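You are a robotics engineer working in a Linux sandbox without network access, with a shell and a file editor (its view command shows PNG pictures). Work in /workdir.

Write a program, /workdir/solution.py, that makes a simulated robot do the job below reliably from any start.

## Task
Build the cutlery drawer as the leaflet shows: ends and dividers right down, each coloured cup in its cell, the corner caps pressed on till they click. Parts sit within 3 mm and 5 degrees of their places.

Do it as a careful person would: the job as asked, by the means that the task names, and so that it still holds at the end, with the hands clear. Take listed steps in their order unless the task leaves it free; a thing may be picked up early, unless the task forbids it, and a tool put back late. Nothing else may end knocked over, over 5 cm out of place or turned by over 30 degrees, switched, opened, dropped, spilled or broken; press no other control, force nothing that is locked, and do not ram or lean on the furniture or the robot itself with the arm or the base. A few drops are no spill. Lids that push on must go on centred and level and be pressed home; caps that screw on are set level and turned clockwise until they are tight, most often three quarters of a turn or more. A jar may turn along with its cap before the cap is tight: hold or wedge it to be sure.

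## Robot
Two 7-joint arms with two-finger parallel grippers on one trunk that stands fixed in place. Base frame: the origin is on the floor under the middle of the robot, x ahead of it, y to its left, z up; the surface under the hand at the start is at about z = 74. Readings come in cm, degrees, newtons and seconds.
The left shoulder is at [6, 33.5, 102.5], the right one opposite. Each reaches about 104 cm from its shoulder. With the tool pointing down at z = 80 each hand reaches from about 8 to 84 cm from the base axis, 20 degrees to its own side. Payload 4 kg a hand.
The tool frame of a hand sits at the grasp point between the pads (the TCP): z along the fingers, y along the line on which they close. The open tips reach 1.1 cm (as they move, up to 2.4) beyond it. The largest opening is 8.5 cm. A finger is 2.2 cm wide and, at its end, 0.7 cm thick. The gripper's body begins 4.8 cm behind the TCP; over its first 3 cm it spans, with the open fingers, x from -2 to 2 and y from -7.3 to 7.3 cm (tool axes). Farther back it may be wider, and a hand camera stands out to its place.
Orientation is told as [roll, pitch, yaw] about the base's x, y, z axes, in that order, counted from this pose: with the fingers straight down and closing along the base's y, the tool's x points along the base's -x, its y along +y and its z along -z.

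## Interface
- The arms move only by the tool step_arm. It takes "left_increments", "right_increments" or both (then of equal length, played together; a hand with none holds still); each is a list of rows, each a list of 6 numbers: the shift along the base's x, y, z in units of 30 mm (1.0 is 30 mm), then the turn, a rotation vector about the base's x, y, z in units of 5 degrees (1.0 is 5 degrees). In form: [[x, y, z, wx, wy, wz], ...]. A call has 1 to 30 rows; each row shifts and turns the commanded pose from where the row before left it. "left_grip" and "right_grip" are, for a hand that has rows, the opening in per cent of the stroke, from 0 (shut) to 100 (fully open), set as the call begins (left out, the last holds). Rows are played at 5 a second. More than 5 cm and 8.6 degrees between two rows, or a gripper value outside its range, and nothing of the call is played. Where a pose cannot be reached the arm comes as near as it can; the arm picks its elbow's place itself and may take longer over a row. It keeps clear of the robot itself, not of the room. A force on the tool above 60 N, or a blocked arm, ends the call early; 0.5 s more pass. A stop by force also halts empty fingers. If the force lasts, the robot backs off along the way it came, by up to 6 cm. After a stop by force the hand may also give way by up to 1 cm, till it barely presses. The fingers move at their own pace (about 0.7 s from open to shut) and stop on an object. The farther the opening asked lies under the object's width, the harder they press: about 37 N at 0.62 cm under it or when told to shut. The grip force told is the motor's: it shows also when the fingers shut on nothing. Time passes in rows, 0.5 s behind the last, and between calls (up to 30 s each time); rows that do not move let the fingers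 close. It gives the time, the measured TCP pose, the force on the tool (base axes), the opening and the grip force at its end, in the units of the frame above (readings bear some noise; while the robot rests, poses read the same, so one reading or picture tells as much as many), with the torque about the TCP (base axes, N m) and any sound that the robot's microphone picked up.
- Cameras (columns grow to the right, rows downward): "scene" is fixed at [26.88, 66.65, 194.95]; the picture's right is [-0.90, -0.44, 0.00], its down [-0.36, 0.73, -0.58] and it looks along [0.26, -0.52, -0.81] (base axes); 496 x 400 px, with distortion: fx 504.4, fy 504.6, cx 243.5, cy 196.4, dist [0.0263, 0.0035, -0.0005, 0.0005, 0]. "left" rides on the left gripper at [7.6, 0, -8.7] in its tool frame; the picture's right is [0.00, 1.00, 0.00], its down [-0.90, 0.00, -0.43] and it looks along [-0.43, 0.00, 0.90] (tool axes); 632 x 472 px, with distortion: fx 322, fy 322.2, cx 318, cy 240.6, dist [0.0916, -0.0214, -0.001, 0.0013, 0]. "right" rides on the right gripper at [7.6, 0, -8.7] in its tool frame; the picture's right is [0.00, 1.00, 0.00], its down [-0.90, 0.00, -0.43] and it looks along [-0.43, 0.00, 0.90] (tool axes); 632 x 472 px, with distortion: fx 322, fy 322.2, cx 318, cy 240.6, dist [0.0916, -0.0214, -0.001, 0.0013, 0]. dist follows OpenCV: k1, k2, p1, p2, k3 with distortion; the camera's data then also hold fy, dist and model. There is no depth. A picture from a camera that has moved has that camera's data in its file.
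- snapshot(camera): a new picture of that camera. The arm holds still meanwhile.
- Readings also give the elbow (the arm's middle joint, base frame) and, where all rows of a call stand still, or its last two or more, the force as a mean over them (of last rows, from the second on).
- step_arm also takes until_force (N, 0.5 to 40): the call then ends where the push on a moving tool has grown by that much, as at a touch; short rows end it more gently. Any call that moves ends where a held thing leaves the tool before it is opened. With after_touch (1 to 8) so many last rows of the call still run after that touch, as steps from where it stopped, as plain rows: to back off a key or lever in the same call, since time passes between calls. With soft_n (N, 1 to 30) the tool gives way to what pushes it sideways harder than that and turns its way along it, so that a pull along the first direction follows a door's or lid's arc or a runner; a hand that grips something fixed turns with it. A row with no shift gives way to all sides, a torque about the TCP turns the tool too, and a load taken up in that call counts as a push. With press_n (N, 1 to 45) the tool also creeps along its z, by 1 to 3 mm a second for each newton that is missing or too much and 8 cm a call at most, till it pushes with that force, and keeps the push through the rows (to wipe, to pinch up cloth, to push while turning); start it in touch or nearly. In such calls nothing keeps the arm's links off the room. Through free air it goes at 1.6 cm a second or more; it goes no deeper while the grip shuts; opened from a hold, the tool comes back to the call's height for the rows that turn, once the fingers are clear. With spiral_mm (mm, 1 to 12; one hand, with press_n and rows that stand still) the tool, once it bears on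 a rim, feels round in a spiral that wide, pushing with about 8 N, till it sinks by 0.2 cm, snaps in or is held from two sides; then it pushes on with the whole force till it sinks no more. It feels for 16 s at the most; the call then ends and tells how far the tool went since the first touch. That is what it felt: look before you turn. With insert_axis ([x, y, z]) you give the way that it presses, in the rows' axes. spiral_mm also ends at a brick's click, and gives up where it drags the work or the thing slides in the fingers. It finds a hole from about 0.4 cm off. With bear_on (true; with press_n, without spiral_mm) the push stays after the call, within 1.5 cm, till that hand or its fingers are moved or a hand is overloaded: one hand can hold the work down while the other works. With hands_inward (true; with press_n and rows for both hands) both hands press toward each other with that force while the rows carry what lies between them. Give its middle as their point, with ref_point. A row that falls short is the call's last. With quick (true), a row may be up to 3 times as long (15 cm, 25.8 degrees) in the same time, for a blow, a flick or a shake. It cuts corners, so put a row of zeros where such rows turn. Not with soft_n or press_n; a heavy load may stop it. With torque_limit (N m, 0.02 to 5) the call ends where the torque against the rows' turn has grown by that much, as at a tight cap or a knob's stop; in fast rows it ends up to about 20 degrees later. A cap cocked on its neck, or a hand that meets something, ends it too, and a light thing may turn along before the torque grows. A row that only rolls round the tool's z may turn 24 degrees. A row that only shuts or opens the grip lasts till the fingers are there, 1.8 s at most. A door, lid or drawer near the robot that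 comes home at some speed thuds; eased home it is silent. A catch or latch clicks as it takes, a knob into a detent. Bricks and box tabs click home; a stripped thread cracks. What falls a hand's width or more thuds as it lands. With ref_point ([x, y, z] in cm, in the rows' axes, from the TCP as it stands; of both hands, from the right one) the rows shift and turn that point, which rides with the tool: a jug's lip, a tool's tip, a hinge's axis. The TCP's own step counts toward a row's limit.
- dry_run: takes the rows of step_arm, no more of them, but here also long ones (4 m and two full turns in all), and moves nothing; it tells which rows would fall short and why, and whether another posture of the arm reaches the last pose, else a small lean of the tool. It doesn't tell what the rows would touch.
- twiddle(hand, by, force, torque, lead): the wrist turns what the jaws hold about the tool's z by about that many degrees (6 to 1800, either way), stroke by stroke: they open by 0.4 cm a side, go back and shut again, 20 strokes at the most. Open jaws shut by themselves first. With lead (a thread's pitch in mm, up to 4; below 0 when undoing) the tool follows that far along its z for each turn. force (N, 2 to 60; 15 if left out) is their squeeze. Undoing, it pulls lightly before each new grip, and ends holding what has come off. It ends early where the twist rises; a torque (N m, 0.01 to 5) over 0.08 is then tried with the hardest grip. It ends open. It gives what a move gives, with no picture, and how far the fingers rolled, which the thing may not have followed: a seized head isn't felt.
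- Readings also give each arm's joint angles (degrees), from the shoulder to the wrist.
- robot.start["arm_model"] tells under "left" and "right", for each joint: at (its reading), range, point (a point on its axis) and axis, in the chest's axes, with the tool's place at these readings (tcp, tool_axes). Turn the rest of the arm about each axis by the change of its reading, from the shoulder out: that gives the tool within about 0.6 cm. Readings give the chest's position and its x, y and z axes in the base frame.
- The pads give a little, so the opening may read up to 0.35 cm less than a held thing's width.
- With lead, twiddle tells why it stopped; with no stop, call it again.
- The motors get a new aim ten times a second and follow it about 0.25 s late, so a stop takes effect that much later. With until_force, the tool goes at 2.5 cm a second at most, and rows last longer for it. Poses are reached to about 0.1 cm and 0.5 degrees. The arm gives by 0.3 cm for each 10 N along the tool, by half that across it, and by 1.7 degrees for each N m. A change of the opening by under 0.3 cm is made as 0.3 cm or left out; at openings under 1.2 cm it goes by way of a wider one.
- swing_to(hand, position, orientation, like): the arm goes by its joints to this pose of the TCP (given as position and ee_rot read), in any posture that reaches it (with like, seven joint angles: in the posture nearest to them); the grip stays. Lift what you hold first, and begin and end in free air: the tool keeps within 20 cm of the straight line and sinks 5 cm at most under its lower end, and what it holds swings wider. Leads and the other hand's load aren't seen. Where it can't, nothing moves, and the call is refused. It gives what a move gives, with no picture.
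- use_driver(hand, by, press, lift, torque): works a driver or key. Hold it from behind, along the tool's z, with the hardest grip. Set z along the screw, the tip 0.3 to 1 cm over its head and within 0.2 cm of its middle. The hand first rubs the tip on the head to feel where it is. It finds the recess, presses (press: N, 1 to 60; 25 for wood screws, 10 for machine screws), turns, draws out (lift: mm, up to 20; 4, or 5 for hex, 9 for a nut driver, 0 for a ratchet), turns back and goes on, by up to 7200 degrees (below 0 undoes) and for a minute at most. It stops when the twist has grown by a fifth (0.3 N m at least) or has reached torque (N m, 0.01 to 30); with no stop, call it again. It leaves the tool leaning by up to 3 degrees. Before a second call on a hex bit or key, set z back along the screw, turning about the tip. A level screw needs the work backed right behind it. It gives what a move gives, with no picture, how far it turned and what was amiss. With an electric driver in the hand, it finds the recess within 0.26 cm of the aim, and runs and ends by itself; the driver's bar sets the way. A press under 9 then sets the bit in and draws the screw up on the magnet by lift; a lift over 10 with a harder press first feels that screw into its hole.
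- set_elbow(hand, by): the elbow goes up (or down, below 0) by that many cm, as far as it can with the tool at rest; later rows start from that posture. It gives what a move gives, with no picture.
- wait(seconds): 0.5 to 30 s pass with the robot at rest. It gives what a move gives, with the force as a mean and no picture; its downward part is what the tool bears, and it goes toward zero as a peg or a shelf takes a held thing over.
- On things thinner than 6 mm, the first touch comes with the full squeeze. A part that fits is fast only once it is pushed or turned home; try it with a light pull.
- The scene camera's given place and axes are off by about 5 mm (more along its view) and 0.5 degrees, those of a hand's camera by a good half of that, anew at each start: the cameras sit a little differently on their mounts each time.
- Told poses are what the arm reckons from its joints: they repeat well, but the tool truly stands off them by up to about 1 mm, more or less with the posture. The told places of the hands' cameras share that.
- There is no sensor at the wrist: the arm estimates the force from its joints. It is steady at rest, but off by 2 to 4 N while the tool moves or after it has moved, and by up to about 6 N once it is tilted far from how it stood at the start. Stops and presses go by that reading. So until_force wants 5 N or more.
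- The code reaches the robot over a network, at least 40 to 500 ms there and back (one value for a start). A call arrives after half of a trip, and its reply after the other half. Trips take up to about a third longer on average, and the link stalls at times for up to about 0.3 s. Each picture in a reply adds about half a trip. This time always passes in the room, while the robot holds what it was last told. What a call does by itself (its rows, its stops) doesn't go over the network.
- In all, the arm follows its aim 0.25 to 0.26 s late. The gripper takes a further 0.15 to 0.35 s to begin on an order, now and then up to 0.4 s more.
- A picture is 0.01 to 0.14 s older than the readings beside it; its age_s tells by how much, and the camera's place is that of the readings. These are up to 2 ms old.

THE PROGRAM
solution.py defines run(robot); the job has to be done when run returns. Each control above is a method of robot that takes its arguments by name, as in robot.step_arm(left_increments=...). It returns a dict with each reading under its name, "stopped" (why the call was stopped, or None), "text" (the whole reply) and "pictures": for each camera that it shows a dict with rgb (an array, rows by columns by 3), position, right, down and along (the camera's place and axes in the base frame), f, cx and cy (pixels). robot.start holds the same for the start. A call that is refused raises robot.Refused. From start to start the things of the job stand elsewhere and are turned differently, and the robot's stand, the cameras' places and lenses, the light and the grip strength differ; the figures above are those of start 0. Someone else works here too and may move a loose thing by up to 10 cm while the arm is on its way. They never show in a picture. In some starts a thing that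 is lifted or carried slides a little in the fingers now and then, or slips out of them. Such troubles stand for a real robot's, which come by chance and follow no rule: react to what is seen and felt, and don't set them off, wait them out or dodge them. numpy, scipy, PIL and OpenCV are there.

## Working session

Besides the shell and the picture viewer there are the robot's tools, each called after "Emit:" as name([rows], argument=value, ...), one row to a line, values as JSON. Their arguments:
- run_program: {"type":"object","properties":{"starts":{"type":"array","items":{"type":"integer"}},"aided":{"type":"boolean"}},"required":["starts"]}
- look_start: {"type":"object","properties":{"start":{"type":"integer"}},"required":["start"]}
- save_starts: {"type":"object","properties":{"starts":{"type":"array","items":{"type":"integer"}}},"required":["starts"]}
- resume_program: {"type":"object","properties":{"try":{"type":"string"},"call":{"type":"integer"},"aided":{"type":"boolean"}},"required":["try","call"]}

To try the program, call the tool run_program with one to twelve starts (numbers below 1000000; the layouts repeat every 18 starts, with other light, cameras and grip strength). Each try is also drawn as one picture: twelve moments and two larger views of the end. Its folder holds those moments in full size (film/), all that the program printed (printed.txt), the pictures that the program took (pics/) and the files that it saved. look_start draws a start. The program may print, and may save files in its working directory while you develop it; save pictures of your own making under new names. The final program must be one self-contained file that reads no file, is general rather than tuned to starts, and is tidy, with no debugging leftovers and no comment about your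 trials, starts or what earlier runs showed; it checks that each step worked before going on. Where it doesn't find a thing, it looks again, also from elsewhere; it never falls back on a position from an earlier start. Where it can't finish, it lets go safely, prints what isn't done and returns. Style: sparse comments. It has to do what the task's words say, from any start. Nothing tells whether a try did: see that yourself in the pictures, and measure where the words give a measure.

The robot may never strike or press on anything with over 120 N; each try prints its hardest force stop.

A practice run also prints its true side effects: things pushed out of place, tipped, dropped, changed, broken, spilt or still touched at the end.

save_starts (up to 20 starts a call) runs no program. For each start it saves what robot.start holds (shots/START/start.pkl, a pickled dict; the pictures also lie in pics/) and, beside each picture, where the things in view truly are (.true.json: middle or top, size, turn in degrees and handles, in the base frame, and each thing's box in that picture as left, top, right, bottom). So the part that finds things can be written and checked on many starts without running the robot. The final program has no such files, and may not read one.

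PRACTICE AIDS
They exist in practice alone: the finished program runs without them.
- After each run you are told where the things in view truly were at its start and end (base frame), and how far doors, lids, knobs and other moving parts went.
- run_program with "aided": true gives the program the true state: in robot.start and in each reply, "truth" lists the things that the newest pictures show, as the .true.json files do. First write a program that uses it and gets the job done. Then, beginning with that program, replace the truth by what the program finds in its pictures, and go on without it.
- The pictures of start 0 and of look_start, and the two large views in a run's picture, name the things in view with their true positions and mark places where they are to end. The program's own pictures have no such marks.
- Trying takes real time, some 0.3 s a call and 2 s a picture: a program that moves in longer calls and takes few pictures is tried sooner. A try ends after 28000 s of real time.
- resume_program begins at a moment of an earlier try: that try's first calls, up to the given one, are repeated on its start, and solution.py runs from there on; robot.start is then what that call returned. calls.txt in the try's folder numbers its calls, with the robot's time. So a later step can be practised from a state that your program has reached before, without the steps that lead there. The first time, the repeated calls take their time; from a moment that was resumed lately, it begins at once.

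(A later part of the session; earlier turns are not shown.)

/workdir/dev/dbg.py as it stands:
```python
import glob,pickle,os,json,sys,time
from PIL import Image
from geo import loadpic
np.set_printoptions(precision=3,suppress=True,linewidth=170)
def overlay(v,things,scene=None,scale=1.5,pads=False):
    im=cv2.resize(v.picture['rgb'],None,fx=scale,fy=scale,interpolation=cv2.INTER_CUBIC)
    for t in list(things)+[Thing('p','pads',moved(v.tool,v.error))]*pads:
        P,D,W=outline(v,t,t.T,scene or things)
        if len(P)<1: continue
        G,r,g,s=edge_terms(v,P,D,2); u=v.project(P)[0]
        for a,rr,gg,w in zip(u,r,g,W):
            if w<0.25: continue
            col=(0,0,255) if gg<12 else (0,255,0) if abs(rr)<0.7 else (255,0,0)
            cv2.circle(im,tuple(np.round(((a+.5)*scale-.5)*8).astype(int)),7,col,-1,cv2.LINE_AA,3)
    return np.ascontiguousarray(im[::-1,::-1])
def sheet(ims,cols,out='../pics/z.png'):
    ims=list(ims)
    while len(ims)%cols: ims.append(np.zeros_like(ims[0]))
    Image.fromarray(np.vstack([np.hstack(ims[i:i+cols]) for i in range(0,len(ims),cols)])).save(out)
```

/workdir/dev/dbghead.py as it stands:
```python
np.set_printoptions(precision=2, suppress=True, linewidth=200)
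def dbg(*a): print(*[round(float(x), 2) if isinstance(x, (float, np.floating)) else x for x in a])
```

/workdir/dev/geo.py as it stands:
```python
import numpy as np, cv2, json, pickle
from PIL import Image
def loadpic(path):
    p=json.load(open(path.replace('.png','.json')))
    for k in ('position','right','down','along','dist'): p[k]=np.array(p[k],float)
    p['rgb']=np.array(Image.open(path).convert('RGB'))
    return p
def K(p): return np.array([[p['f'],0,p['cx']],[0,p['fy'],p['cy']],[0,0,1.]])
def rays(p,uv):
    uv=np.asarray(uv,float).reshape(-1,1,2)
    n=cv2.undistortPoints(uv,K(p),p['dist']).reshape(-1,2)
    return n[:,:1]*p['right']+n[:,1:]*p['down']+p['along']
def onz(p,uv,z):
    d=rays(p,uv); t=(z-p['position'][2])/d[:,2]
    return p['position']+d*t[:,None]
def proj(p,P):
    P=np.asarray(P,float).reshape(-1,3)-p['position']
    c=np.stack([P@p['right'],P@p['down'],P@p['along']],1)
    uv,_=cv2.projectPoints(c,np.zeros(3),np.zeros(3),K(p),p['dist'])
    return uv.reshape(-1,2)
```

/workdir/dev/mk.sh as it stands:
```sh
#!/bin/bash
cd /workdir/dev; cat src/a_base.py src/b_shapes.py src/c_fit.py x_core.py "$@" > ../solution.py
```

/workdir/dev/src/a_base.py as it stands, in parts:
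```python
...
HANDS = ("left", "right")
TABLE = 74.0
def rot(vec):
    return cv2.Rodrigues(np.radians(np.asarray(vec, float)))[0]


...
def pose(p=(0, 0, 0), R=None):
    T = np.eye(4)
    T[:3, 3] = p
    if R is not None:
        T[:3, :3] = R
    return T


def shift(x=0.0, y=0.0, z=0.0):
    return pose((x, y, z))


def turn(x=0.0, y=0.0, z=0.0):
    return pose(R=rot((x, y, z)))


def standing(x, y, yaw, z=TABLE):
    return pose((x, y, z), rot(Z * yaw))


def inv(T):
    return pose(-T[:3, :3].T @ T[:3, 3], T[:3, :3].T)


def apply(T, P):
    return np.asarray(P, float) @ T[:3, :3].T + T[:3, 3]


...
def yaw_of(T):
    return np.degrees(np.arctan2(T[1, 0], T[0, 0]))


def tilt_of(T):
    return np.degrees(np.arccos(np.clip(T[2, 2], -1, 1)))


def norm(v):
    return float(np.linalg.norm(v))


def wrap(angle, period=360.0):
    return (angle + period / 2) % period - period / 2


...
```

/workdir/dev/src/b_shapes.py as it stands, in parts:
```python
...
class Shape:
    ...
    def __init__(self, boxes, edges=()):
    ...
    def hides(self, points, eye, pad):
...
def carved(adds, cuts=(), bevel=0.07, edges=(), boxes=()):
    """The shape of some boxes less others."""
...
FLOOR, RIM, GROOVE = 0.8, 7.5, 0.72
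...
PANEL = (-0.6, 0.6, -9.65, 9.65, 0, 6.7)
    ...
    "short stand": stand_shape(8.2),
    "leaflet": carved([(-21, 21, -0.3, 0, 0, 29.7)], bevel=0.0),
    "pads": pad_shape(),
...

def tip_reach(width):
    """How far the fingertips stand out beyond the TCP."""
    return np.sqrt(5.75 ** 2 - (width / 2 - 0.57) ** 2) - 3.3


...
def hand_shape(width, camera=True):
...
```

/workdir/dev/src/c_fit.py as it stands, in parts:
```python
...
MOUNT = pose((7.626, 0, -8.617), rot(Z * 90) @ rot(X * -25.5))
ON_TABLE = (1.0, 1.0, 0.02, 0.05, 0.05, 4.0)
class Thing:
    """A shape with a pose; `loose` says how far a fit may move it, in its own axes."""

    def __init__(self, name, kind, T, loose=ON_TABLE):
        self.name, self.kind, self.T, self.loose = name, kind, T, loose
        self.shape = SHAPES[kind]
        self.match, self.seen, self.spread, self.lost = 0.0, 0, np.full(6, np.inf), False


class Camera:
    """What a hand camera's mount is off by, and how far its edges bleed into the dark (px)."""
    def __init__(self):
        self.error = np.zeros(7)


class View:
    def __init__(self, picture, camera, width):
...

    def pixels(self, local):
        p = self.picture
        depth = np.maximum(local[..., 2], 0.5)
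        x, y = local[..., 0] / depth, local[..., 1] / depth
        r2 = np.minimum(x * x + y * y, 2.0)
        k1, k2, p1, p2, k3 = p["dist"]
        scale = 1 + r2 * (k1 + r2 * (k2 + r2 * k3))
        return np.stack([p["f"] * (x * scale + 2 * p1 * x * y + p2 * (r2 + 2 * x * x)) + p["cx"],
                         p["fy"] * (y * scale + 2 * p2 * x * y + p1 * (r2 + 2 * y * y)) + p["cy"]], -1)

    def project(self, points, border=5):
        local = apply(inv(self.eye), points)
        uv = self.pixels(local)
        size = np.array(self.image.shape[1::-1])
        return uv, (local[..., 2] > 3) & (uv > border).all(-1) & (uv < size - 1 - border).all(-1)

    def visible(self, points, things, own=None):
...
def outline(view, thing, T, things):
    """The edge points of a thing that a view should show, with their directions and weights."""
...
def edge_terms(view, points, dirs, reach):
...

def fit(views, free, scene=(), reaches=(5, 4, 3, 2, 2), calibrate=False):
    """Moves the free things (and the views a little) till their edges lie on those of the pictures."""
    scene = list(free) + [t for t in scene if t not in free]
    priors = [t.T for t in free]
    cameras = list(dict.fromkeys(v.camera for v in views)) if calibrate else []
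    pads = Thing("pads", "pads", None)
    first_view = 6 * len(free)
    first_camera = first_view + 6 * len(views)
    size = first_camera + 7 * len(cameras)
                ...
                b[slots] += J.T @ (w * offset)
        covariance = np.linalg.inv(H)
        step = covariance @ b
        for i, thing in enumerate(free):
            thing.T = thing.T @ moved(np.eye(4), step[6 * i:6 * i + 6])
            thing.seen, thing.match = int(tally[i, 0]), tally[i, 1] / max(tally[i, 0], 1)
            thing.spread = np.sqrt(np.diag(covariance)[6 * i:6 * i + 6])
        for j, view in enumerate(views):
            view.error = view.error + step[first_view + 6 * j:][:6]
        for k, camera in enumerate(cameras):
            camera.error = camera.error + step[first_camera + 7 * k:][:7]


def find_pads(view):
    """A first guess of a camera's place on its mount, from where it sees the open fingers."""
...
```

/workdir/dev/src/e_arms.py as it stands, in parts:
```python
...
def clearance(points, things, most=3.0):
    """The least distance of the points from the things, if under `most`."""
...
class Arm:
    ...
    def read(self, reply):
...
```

```bash
cd /workdir/dev; cat > off.py <<'E'
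# offline helpers: exec the sources, load survey data with truth
import os
os.environ['OMP_NUM_THREADS']='1'; os.environ['OPENBLAS_NUM_THREADS']='1'
import glob
exec(''.join(open(f).read() for f in ['src/a_base.py','dbghead.py']+sorted(glob.glob('src/[b-z]_*.py'))))
exec(open('dbg.py').read())
cv2.setNumThreads(1)
KIND={'drawer shell':'shell','drawer back':'back','cutlery drawer front':'front','cross divider':'cross','long divider':'long','drawer cup':'cup','corner cap':'cap','long stand':'long stand','short stand':'short stand'}
SURVEYS=sorted(glob.glob('../runs/01[89]_*')+glob.glob('../runs/020_*'),key=lambda d:int(d.split('start')[1])%18)
def truth(layout):
    th={}
    for f in sorted(glob.glob(f'../shots/{layout}/pics/*.true.json')):
        for t in json.load(open(f))['things']: th[(t['name'],tuple(t['centre']))]=t
    out=[]
    for a in th.values():
        k=KIND[a['name']]; T=standing(a['centre'][0],a['centre'][1],a['yaw'],a['foot_top_z'][0])
        if k=='front': T=T@shift(2.9)
        out.append(Thing(k,k,T))
    return out
def survey_views(d,first=1):
    cams={h:Camera() for h in HANDS}; vs=[]
    for f in sorted(glob.glob(d+'/pics/*.png')):
        h=f.split('_')[-1][:-4]
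        if h=='scene' or int(os.path.basename(f)[:3])<first: continue
        vs.append(View(loadpic(f),cams[h],8.5)); vs[-1].file=f
        if not cams[h].error.any(): find_pads(vs[-1]); fit(vs[-1:],[],reaches=(3,2),calibrate=True)
    return vs[:8] if first else vs[:10]
E
cat > t6.py <<'E'
exec(open('off.py').read())
S={}
for L,d in enumerate(SURVEYS):
    vs=survey_views(d); W=truth(L)
    G=np.stack(np.meshgrid(np.arange(42,85,1.5),np.arange(-50,45,1.5),[74.]),-1).reshape(-1,3)
    row=[]
    for v in vs:
        lg=np.log(cv2.GaussianBlur(v.image,(0,0),0.8)+8); F=np.dstack([lg[...,0]-lg[...,1],lg[...,2]-lg[...,1],lg.mean(2)])
        def samp(P,own=None,sc=W):
            P=P[v.visible(P,sc,own)]; uv=np.round(v.project(P)[0]).astype(int); return F[uv[:,1],uv[:,0]]
        tb=np.median(samp(G),0); row.append(tb); S.setdefault('table',[]).append(samp(G)-tb)
        S.setdefault('naive',[]).append([np.median(samp(G,None,[]),0)-tb])
        for t in W:
            P=t.shape.skin; k=t.kind
            if k=='shell': P=np.stack(np.meshgrid(np.arange(-18,18,2),np.arange(-8,8,2),[0.8]),-1).reshape(-1,3)
            if k=='front': P=P[(P[:,0]<-1.4)&(P[:,0]>-3.2)]
            f=samp(apply(t.T,P),t)
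            if len(f)<15: continue
            m=np.median(f,0)-tb
            if k=='cup': k='teal' if m[0]<-0.4 else 'red' if m[1]>-0.1 else 'yellow'
            S.setdefault(k,[]).append([m])
    print(L,np.mean(row[:4],0),np.mean(row[4:],0),np.std(row[:4],0))
for k,v in S.items():
    v=np.vstack(v); print(k,len(v),np.percentile(v,[3,50,97],axis=0).T.round(2).tolist())
E
python3 t6.py
```

```text
0 [ 0.173 -0.328  4.851] [ 0.193 -0.338  4.818] [0.003 0.002 0.02 ]
1 [ 0.152 -0.294  4.941] [ 0.105 -0.229  4.936] [0.003 0.01  0.017]
2 [ 0.162 -0.322  4.862] [ 0.107 -0.287  4.863] [0.001 0.005 0.034]
3 [ 0.167 -0.333  4.918] [ 0.19  -0.337  4.857] [0.003 0.001 0.043]
4 [ 0.187 -0.344  4.789] [ 0.175 -0.317  4.708] [0.001 0.003 0.047]
5 [ 0.159 -0.298  4.737] [ 0.155 -0.302  4.721] [0.005 0.017 0.049]
6 [ 0.151 -0.297  4.919] [ 0.183 -0.314  4.903] [0.002 0.003 0.021]
7 [ 0.194 -0.281  4.788] [ 0.165 -0.269  4.771] [0.001 0.002 0.055]
8 [ 0.209 -0.326  4.633] [ 0.154 -0.268  4.647] [0.001 0.006 0.033]
9 [ 0.155 -0.273  4.983] [ 0.154 -0.267  4.966] [0.002 0.004 0.089]
10 [ 0.203 -0.317  4.645] [ 0.187 -0.313  4.583] [0.002 0.008 0.069]
11 [ 0.194 -0.332  4.777] [ 0.169 -0.277  4.786] [0.004 0.006 0.069]
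12 [ 0.158 -0.301  4.764] [ 0.167 -0.285  4.662] [0.002 0.003 0.043]
13 [ 0.126 -0.288  4.764] [ 0.146 -0.299  4.713] [0.002 0.005 0.04 ]
14 [ 0.103 -0.297  4.873] [ 0.104 -0.275  4.997] [0.002 0.007 0.029]
15 [ 0.218 -0.305  4.819] [ 0.171 -0.269  4.918] [0.002 0.003 0.051]
16 [ 0.225 -0.337  4.674] [ 0.194 -0.302  4.712] [0.001 0.004 0.033]
17 [ 0.196 -0.341  4.945] [ 0.173 -0.295  4.808] [0.002 0.003 0.071]
table 84325 [[-0.14, 0.0, 0.03], [-0.05, 0.0, 0.22], [-0.49, 0.0, 0.52]]
naive 144 [[-0.03, -0.01, -0.0], [-0.0, 0.01, 0.02], [-0.02, 0.04, 0.11]]
shell 127 [[-0.16, -0.14, -0.13], [0.19, 0.22, 0.24], [0.3, 0.41, 0.49]]
front 98 [[-0.26, -0.17, -0.11], [0.02, 0.05, 0.13], [-0.53, -0.2, 0.11]]
long 212 [[0.06, 0.13, 0.24], [-0.23, -0.06, 0.01], [-1.2, -0.7, -0.11]]
red 82 [[0.32, 0.65, 0.73], [-0.01, 0.06, 0.13], [-0.81, -0.6, -0.35]]
yellow 80 [[0.06, 0.09, 0.11], [-1.02, -0.89, -0.31], [-0.56, -0.31, -0.1]]
teal 74 [[-0.8, -0.66, -0.49], [0.17, 0.23, 0.26], [-0.77, -0.55, -0.26]]
cap 288 [[-0.16, -0.14, -0.06], [0.14, 0.25, 0.3], [-0.43, -0.26, -0.08]]
long stand 111 [[0.01, 0.04, 0.08], [-0.1, -0.03, -0.0], [-0.87, -0.61, -0.11]]
back 90 [[-0.05, -0.02, 0.0], [-0.07, -0.03, 0.06], [-0.25, 0.09, 0.34]]
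cross 144 [[0.11, 0.21, 0.27], [-0.26, -0.17, -0.01], [-1.05, -0.79, -0.37]]
short stand 74 [[0.02, 0.04, 0.08], [-0.15, -0.07, -0.03], [-0.7, -0.45, -0.12]]
```

```bash
cd /workdir/dev; python3 - <<'E'
s=open('src/b_shapes.py').read()
s=s.replace('''def tip_reach(width):''','''def dabs(*boxes):
    """Points on the faces of boxes, clear of their edges."""
    points = []
    for box, a in itertools.product(np.reshape(boxes, (-1, 3, 2)), range(3)):
        spans = np.ptp(box, axis=1)
        axes = [np.linspace(*box[i], 2 * int(spans[i] / max(0.6, spans.max() / 12)) + 3)[1::2] for i in range(3)]
        axes[a] = box[a]
        points.append(np.stack(np.meshgrid(*axes), -1).reshape(-1, 3))
    return np.vstack(points)


DABS = {"shell": dabs((-17, 17, -8.5, 8.5, FLOOR, FLOOR)), "back": dabs(PANEL), "cap": dabs((-0.7, 0.7, -0.7, 0.7, 0, 1.3)),
        "front": dabs((-3.1, -1.5, -12.3, 12.3, 0, 9.2)), "cross": dabs((-9.65, 9.65, -0.3, 0.3, 0, 5.5)),
        "long": dabs((-18.35, 18.35, -0.3, 0.3, 0, 5.5)), "cup": dabs((-2.7, 2.7, -2.7, 2.7, 0.3, 6.4)),
        "leaflet": dabs((-21, 21, 0, 0, 0, 29.7))}


def tip_reach(width):''')
s=s.replace('"leaflet": carved([(-21, 21, -0.3, 0, 0, 29.7)], bevel=0.0)','"leaflet": carved([(-21, 21, 0, 0.3, 0, 29.7)], bevel=0.0)')
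open('src/b_shapes.py','w').write(s)
s=open('src/c_fit.py').read()
s=s.replace('''    def __init__(self, name, kind, T, loose=ON_TABLE):
        self.name, self.kind, self.T, self.loose = name, kind, T, loose
''','''    def __init__(self, name, kind, T, loose=ON_TABLE, paint=None):
        self.name, self.kind, self.T, self.loose, self.paint = name, kind, T, loose, paint or kind
''')
s=s.replace('''        self.error = np.zeros(7)

''','''        self.error = np.zeros(7)
        self.table_tone = np.array([0.17, -0.3, 4.8])

''',1)
s=s.replace('''    def pixels(self, local):''','''    @functools.cached_property
    def logs(self):
        return np.log(cv2.GaussianBlur(self.image, (0, 0), 0.8) + 8)

    @functools.cached_property
    def tones(self):
        red, green, blue = self.logs.transpose(2, 0, 1)
        return np.dstack([red - green, blue - green, self.logs.mean(2)])

    @functools.cached_property
    def clear(self):
        """One where the camera's own hand is out of the way."""
        p, (rows, columns) = self.picture, self.image.shape[:2]
        u, v = np.meshgrid(np.linspace(0, columns, 80), np.linspace(0, rows, 60))
        far = apply(MOUNT, np.c_[(u.ravel() - p["cx"]) / p["f"], (v.ravel() - p["cy"]) / p["f"], np.ones(u.size)] * 30)
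        hidden = hand_shape(round(self.width, 1), False).hides(far, MOUNT[:3, 3], 0.25).reshape(u.shape)
        return cv2.resize(1 - hidden.astype(np.float32), (columns, rows))

    def sample(self, layer, points):
        """A layer's values at the points, and whether they are in view."""
        uv, inside = self.project(points)
        flat = uv.reshape(-1, uv.shape[-2], 2).astype(np.float32)
        values = cv2.remap(layer, flat, None, cv2.INTER_LINEAR, borderMode=cv2.BORDER_REPLICATE)
        clear = cv2.remap(self.clear, flat, None, cv2.INTER_LINEAR).reshape(inside.shape) > 0.9
        return values.reshape(inside.shape + layer.shape[2:]), inside & clear

    def pixels(self, local):''')
open('src/c_fit.py','w').write(s)
E
cat > src/d_find.py <<'E'
# ---------------------------------------------------------------- finding things

# log(R/G), log(B/G) and log brightness against the table's: the range of each
PAINTS = {"shell": ((-0.2, -0.1), (0.16, 0.28), (0.0, 1.0)), "leaflet": ((-0.2, -0.08), (0.14, 0.34), (0.45, 1.5)),
          "front": ((-0.32, -0.1), (-0.03, 0.14), (-1.0, 0.7)), "back": ((-0.07, 0.03), (-0.12, 0.1), (-0.6, 0.9)),
          "cross": ((0.09, 0.33), (-0.3, 0.03), (-1.5, 0.1)), "long": ((0.09, 0.33), (-0.3, 0.03), (-1.5, 0.1)),
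          "cap": ((-0.24, -0.08), (0.16, 0.4), (-1.5, 0.0)), "red": ((0.38, 1.2), (-0.1, 0.3), (-1.6, 0.3)),
          "yellow": ((0.0, 0.2), (-1.6, -0.35), (-1.2, 0.5)), "teal": ((-1.4, -0.42), (0.1, 0.35), (-1.6, 0.3))}
HALF_TURN = turn(z=180)
LEAFLET_LEAN = 30


def likeness(tones, paint):
    low, high = np.array(PAINTS[paint], np.float32).T
    outside = np.maximum(np.maximum(low - tones, tones - high), 0) / np.float32([0.045, 0.06, 0.2])
    return np.exp(-(outside ** 2).sum(-1))


def painted(view, paint, points):
    tones, inside = view.sample(view.tones, points)
    return likeness(tones - view.camera.table_tone.astype(np.float32), paint), inside


def learn_table(views):
    spots = np.stack(np.meshgrid(np.arange(42, 85, 1.5), np.arange(-50, 45, 1.5), TABLE), -1).reshape(-1, 3)
    for camera in {view.camera for view in views}:
        samples = [view.sample(view.tones, spots) for view in views if view.camera is camera]
        camera.table_tone = np.median(np.vstack([tones[inside] for tones, inside in samples]), 0)


def edge_field(logs, full):
    """Edge strength, one from `full` on, times the cosine and sine of twice the edge's direction."""
    dx, dy = cv2.Sobel(logs, cv2.CV_32F, 1, 0, scale=1 / 8), cv2.Sobel(logs, cv2.CV_32F, 0, 1, scale=1 / 8)
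    field = np.dstack([(dy * dy - dx * dx).sum(2), -2 * (dx * dy).sum(2)])
    power = np.linalg.norm(field, axis=2, keepdims=True) + 1e-9
    return field / power * np.minimum(np.sqrt(power) / full, 1)


def proposals(views, thing, rest, known, area, count, cell=0.4):
    """Poses, level like `rest`, whose top outline and colour the views agree on."""
    shape = thing.shape
    points, dirs = apply(rest, shape.points), shape.dirs @ rest[:3, :3].T
    top = apply(rest, shape.corners)[:, 2].max()
    rim = (points[:, 2] > top - 0.15) & (np.abs(dirs[:, 2]) < 0.1)
    level = TABLE + FLOOR if thing.kind == "shell" else top
    spots = apply(rest, DABS[thing.kind])
    spots = spots[np.abs(spots[:, 2] - level) < 0.7]
    xs, ys = np.arange(*area[0], cell / 2), np.arange(*area[1], cell / 2)
    grid = np.stack(np.meshgrid(xs, ys, [top]), -1)[:, :, 0]
    total, weight = np.zeros(grid.shape, np.float32), np.zeros(grid.shape[:2], np.float32)
    for view in views:
        logs, inside = view.sample(view.logs, grid)
        inside = cv2.erode(inside.astype(np.float32), np.ones((3, 3)))
        total[..., :2] += edge_field(logs, 0.12) * inside[..., None]
        total[::2, ::2, 2] += painted(view, thing.paint, grid[::2, ::2] + Z * (level - top))[0] * inside[::2, ::2] * 4
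        weight += inside
    field = cv2.GaussianBlur(total / (np.maximum(weight, 1.5) + 0.5)[..., None], (0, 0), 1.1)[::2, ::2].copy()
    for obstacle in known:
        local = apply(inv(obstacle.T), grid[::2, ::2] * (1, 1, 0) + Z * (obstacle.T[2, 3] + 0.1))
        field[((local > obstacle.shape.lo - 0.3) & (local < obstacle.shape.hi + 0.3))[..., :2].all(-1)] = 0
    centre = (points[rim].min(0) + points[rim].max(0)) / 2 * (1, 1, 0)
    radius = np.linalg.norm((points[rim] - centre)[:, :2], axis=1).max()
    half = int(radius / cell) + 2
    best, best_yaw = np.full(field.shape[:2], -9.0, np.float32), np.zeros(field.shape[:2])
    for yaw in np.arange(0, 180, np.degrees(0.7 / radius) if radius > 2 else 45):
        R = rot(Z * yaw)
        twice = 2 * np.arctan2(*(dirs[rim] @ R.T)[:, 1::-1].T)
        score = 0
        for layer, at, values in ((0, points[rim], np.cos(twice)), (1, points[rim], np.sin(twice)), (2, spots, 0.4)):
            kernel = np.zeros((2 * half + 1,) * 2, np.float32)
            np.add.at(kernel, tuple(np.round((at - centre) @ R.T / cell + half).astype(int)[:, 1::-1].T), values / len(at))
            score = score + cv2.filter2D(field[..., layer], -1, kernel, borderType=cv2.BORDER_CONSTANT)
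        best_yaw[score > best], best = yaw, np.maximum(score, best)
    peaks = np.argwhere(best == cv2.dilate(best, np.ones((7, 7))))
    peaks = peaks[np.argsort(-best[tuple(peaks.T)])[:count]]
    if DEBUG: dbg("   peaks", thing.name, best[tuple(peaks.T)])  # dbg
    return [standing(xs[2 * j], ys[2 * i], best_yaw[i, j], 0) @ shift(*-centre) @ rest for i, j in peaks]


def evidence(views, thing, scene):
    """Edge points met less edge points missed, the share that is met, and the share of the right colour."""
    scene = [thing] + [t for t in scene if t is not thing]
    met, expected, colours = 0.0, 1e-6, []
    for view in views:
        points, dirs, weights = outline(view, thing, thing.T, scene)
        if len(points):
            _, offset, strength, _ = edge_terms(view, points, dirs, 2)
            met += (weights * np.clip((strength - 6) / 8, 0, 1) * (np.abs(offset) < 1.2)).sum()
            expected += weights.sum()
        if thing.kind in DABS:
            spots = apply(thing.T, DABS[thing.kind])
            spots = spots[view.visible(spots, scene, thing)]
            colours += list(painted(view, thing.paint, spots)[0]) if len(spots) else []
    return 2 * met - expected, met / (expected + 2), np.mean(colours) if colours else 0.0


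def turned_round(thing):
    centre = (-2.3, 0, 0) if thing.kind == "front" else (0, 0, 0)
    return thing.T @ pose(centre) @ HALF_TURN @ inv(pose(centre))


def face_right_way(views, thing, scene):
    """Turns a thing round if its grooves or slots say so; tells how clearly."""
    poses, votes = (thing.T, turned_round(thing)), []
    for thing.T in poses:
        votes.append(evidence(views, thing, scene)[0])
    thing.T = poses[int(np.argmax(votes))]
    return abs(votes[0] - votes[1])


def find(views, thing, rests, known, area, count=4):
    """Puts the thing where the views show it best; tells whether that is good enough."""
    tried = []
    for rest in rests:
        for thing.T in proposals(views, thing, rest, known, area, count):
            seeing = sorted(views, key=lambda v: -len(outline(v, thing, thing.T, known)[0]))[:5]
            if thing.kind == "front":
                face_right_way(seeing, thing, known)
            fit(seeing, [thing], known, (5, 4, 3, 2), steady=True)
            _, share, colour = evidence(views, thing, known)
            tried.append((share * min(1, colour / 0.55) * (clearance(apply(thing.T, thing.shape.skin), known, 1) > -0.25), thing.T))
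            if DEBUG: dbg("     ", thing.T[:3, 3], yaw_of(thing.T), share, colour, tried[-1][0])  # dbg
            if tried[-1][0] > 0.62:
                break
    score, thing.T = max(tried, key=lambda t: t[0])
    thing.score, thing.lost = score, score < 0.42
    return not thing.lost


def find_leaflet(views, leaflet, known):
    inner = DABS["leaflet"][::7] * (0.9, 1, 0.9) + Z * 1.5
    outer = np.array([(x, 0, z) for x in (-23, 23) for z in range(2, 30, 4)] + [(x, 0, 32) for x in range(-18, 19, 6)])
    signs = np.r_[np.ones(len(inner)), np.full(len(outer), -0.7 * len(inner) / len(outer))]
    best = np.array([80, 0, -90.0])
    for span, count in (((24, 36, 0), 19), ((3, 4, 15), 9), ((1, 1, 3), 7)):
        tries = best + np.array(list(itertools.product(*(np.unique(np.linspace(-s, s, count)) for s in span))))
        poses = np.array([standing(*t) @ turn(x=-LEAFLET_LEAN) for t in tries])
        points = np.einsum("nij,mj->nmi", poses[:, :3, :3], np.r_[inner, outer]) + poses[:, None, :3, 3]
        score = sum(((white - 0.45) * inside) @ signs for white, inside in (painted(v, "leaflet", points) for v in views))
        best, leaflet.T = tries[score.argmax()], poses[score.argmax()]
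    fit(views, [leaflet], known, (10, 8, 6, 4, 3, 2), steady=True)


E
python3 - <<'E'
s=open('src/c_fit.py').read()
s=s.replace("calibrate=False):","calibrate=False, steady=False):")
s=s.replace("""            view.error = view.error + step[first_view + 6 * j:][:6]""","""            view.error = view.error + step[first_view + 6 * j:][:6] * (not steady)""")
open('src/c_fit.py','w').write(s)
E
echo 'DEBUG = False' >> dbghead.py
cat > t7.py <<'E'
exec(open('off.py').read())
DEBUG=len(sys.argv)>2
AREA=((18,102),(-74,66))
for L in eval(sys.argv[1]):
    t0=time.time(); vs=survey_views(SURVEYS[L]); W=truth(L); learn_table(vs); known=[]; out=[]
    for name,kind,z in [('shell','shell',0),('front','front',0),('teal','cup',0),('yellow','cup',0),('red','cup',0),('long','long',.5),('long','long',.5),('cross','cross',.5),('cross','cross',.5),('back','back',0)]+[('cap','cap',0)]*4:
        t=Thing(name,kind,None,paint=name); t1=time.time()
        ok=find(vs,t,[shift(z=TABLE+z)],known,AREA)
        m=face_right_way(vs,t,known) if kind in('shell','front','back','long') else 0
        w=min((w for w in W if w.kind==kind),key=lambda w:norm(w.T[:3,3]-t.T[:3,3]))
        e=norm(w.T[:3,3]-t.T[:3,3]); ye=wrap(yaw_of(w.T)-yaw_of(t.T),{'cup':90,'cross':180,'cap':0.01}.get(kind,360))
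        out.append(f"{name[:3]} {t.score:.2f}"+(f"/{m:.0f}" if m else '')+(f" !!{e:.1f},{ye:.0f}" if e>0.4 or abs(ye)>2.5 else ''))
        if ok: known.append(t)
        if kind=='shell': fit(vs,known,reaches=(4,3,2),calibrate=True)
    lf=Thing('leaflet','leaflet',None,loose=(2,2,1,5,.5,5)); find_leaflet(vs,lf,known)
    print(L,' '.join(out),'| LF',lf.T[:3,3],round(yaw_of(lf.T),1),round(tilt_of(lf.T),1),round(lf.match,2),'t',round(time.time()-t0),flush=True)
    pickle.dump((known,lf,[v.camera.error for v in (vs[0],vs[-1])]),open(f'/tmp/found{L}.pkl','wb'))
E
python3 t7.py [0] d
```

```text
   peaks shell [0.809 0.65  0.553 0.36 ]
      [ 70.874 -10.957  74.027] 89.5 0.59 0.98 0.59
      [ 69.36  -10.698  74.002] 90.09 0.4 0.89 0.4
      [66.816 -7.934 73.999] 86.85 0.19 0.71 0.19
      [86.131 -8.122 73.996] 89.21 0.21 0.36 0.14
   peaks front [1.027 0.511 0.502 0.497]
      [66.492 15.966 74.015] -112.43 0.88 0.98 0.88
   peaks teal [1.071 0.736 0.699 0.329]
      [54.349 32.477 74.017] 69.65 0.83 0.8 0.83
   peaks yellow [1.018 0.736 0.329 0.294]
      [81.959 32.367 74.023] 81.5 0.92 0.95 0.92
   peaks red [1.047 0.395 0.329 0.296]
      [64.543 35.308 73.998] 0.58 0.79 0.73 0.79
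   peaks long [0.977 0.963 0.564 0.542]
      [ 54.034 -13.881  74.493] 80.38 0.86 0.98 0.86
   peaks long [0.963 0.617 0.607 0.602]
      [ 50.044 -12.287  74.495] 81.4 0.58 0.87 0.58
      [ 55.288 -12.491  74.498] 80.78 0.42 0.57 0.42
      [ 55.684 -10.183  74.498] 80.71 0.38 0.54 0.37
      [ 54.876 -14.978  74.498] 80.76 0.44 0.63 0.44
   peaks cross [0.859 0.819 0.653 0.645]
      [ 64.407 -49.849  74.5  ] 153.55 0.51 0.87 0.51
      [ 66.485 -46.271  74.491] 154.59 0.86 0.89 0.86
   peaks cross [0.859 0.653 0.645 0.633]
      [ 64.403 -49.818  74.498] 153.54 0.53 0.86 0.53
      [51.574 -9.852 74.498] 83.13 0.39 0.3 0.21
      [52.04  -7.704 74.497] 83.5 0.4 0.28 0.2
      [ 54.745 -16.776  74.499] 79.0 0.4 0.58 0.4
   peaks back [0.776 0.768 0.763 0.718]
      [ 58.939 -11.179  73.996] 179.59 0.3 0.98 0.3
      [ 77.337 -36.852  73.995] 87.73 0.76 0.99 0.76
   peaks cap [0.879 0.849 0.811 0.8  ]
      [50.027 10.445 74.012] 44.83 0.96 1.0 0.96
   peaks cap [0.849 0.811 0.8   0.49 ]
      [ 57.227 -35.794  73.999] 45.03 0.97 0.99 0.97
   peaks cap [0.811 0.8   0.49  0.487]
      [47.721 15.622 74.01 ] 45.05 0.96 1.0 0.96
   peaks cap [0.8   0.49  0.487 0.486]
      [ 45.065 -41.668  73.998] 45.02 0.96 0.98 0.96
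0 she 0.59/385 fro 0.88/610 tea 0.83 yel 0.92 red 0.79 lon 0.86/50 lon 0.58/22 !!0.8,179 cro 0.86 cro 0.53 !!0.6,1 bac 0.76/85 cap 0.96 cap 0.97 cap 0.96 cap 0.96 | LF [63.832 -9.062 74.387] -90.8 29.9 0.18 t 22
```

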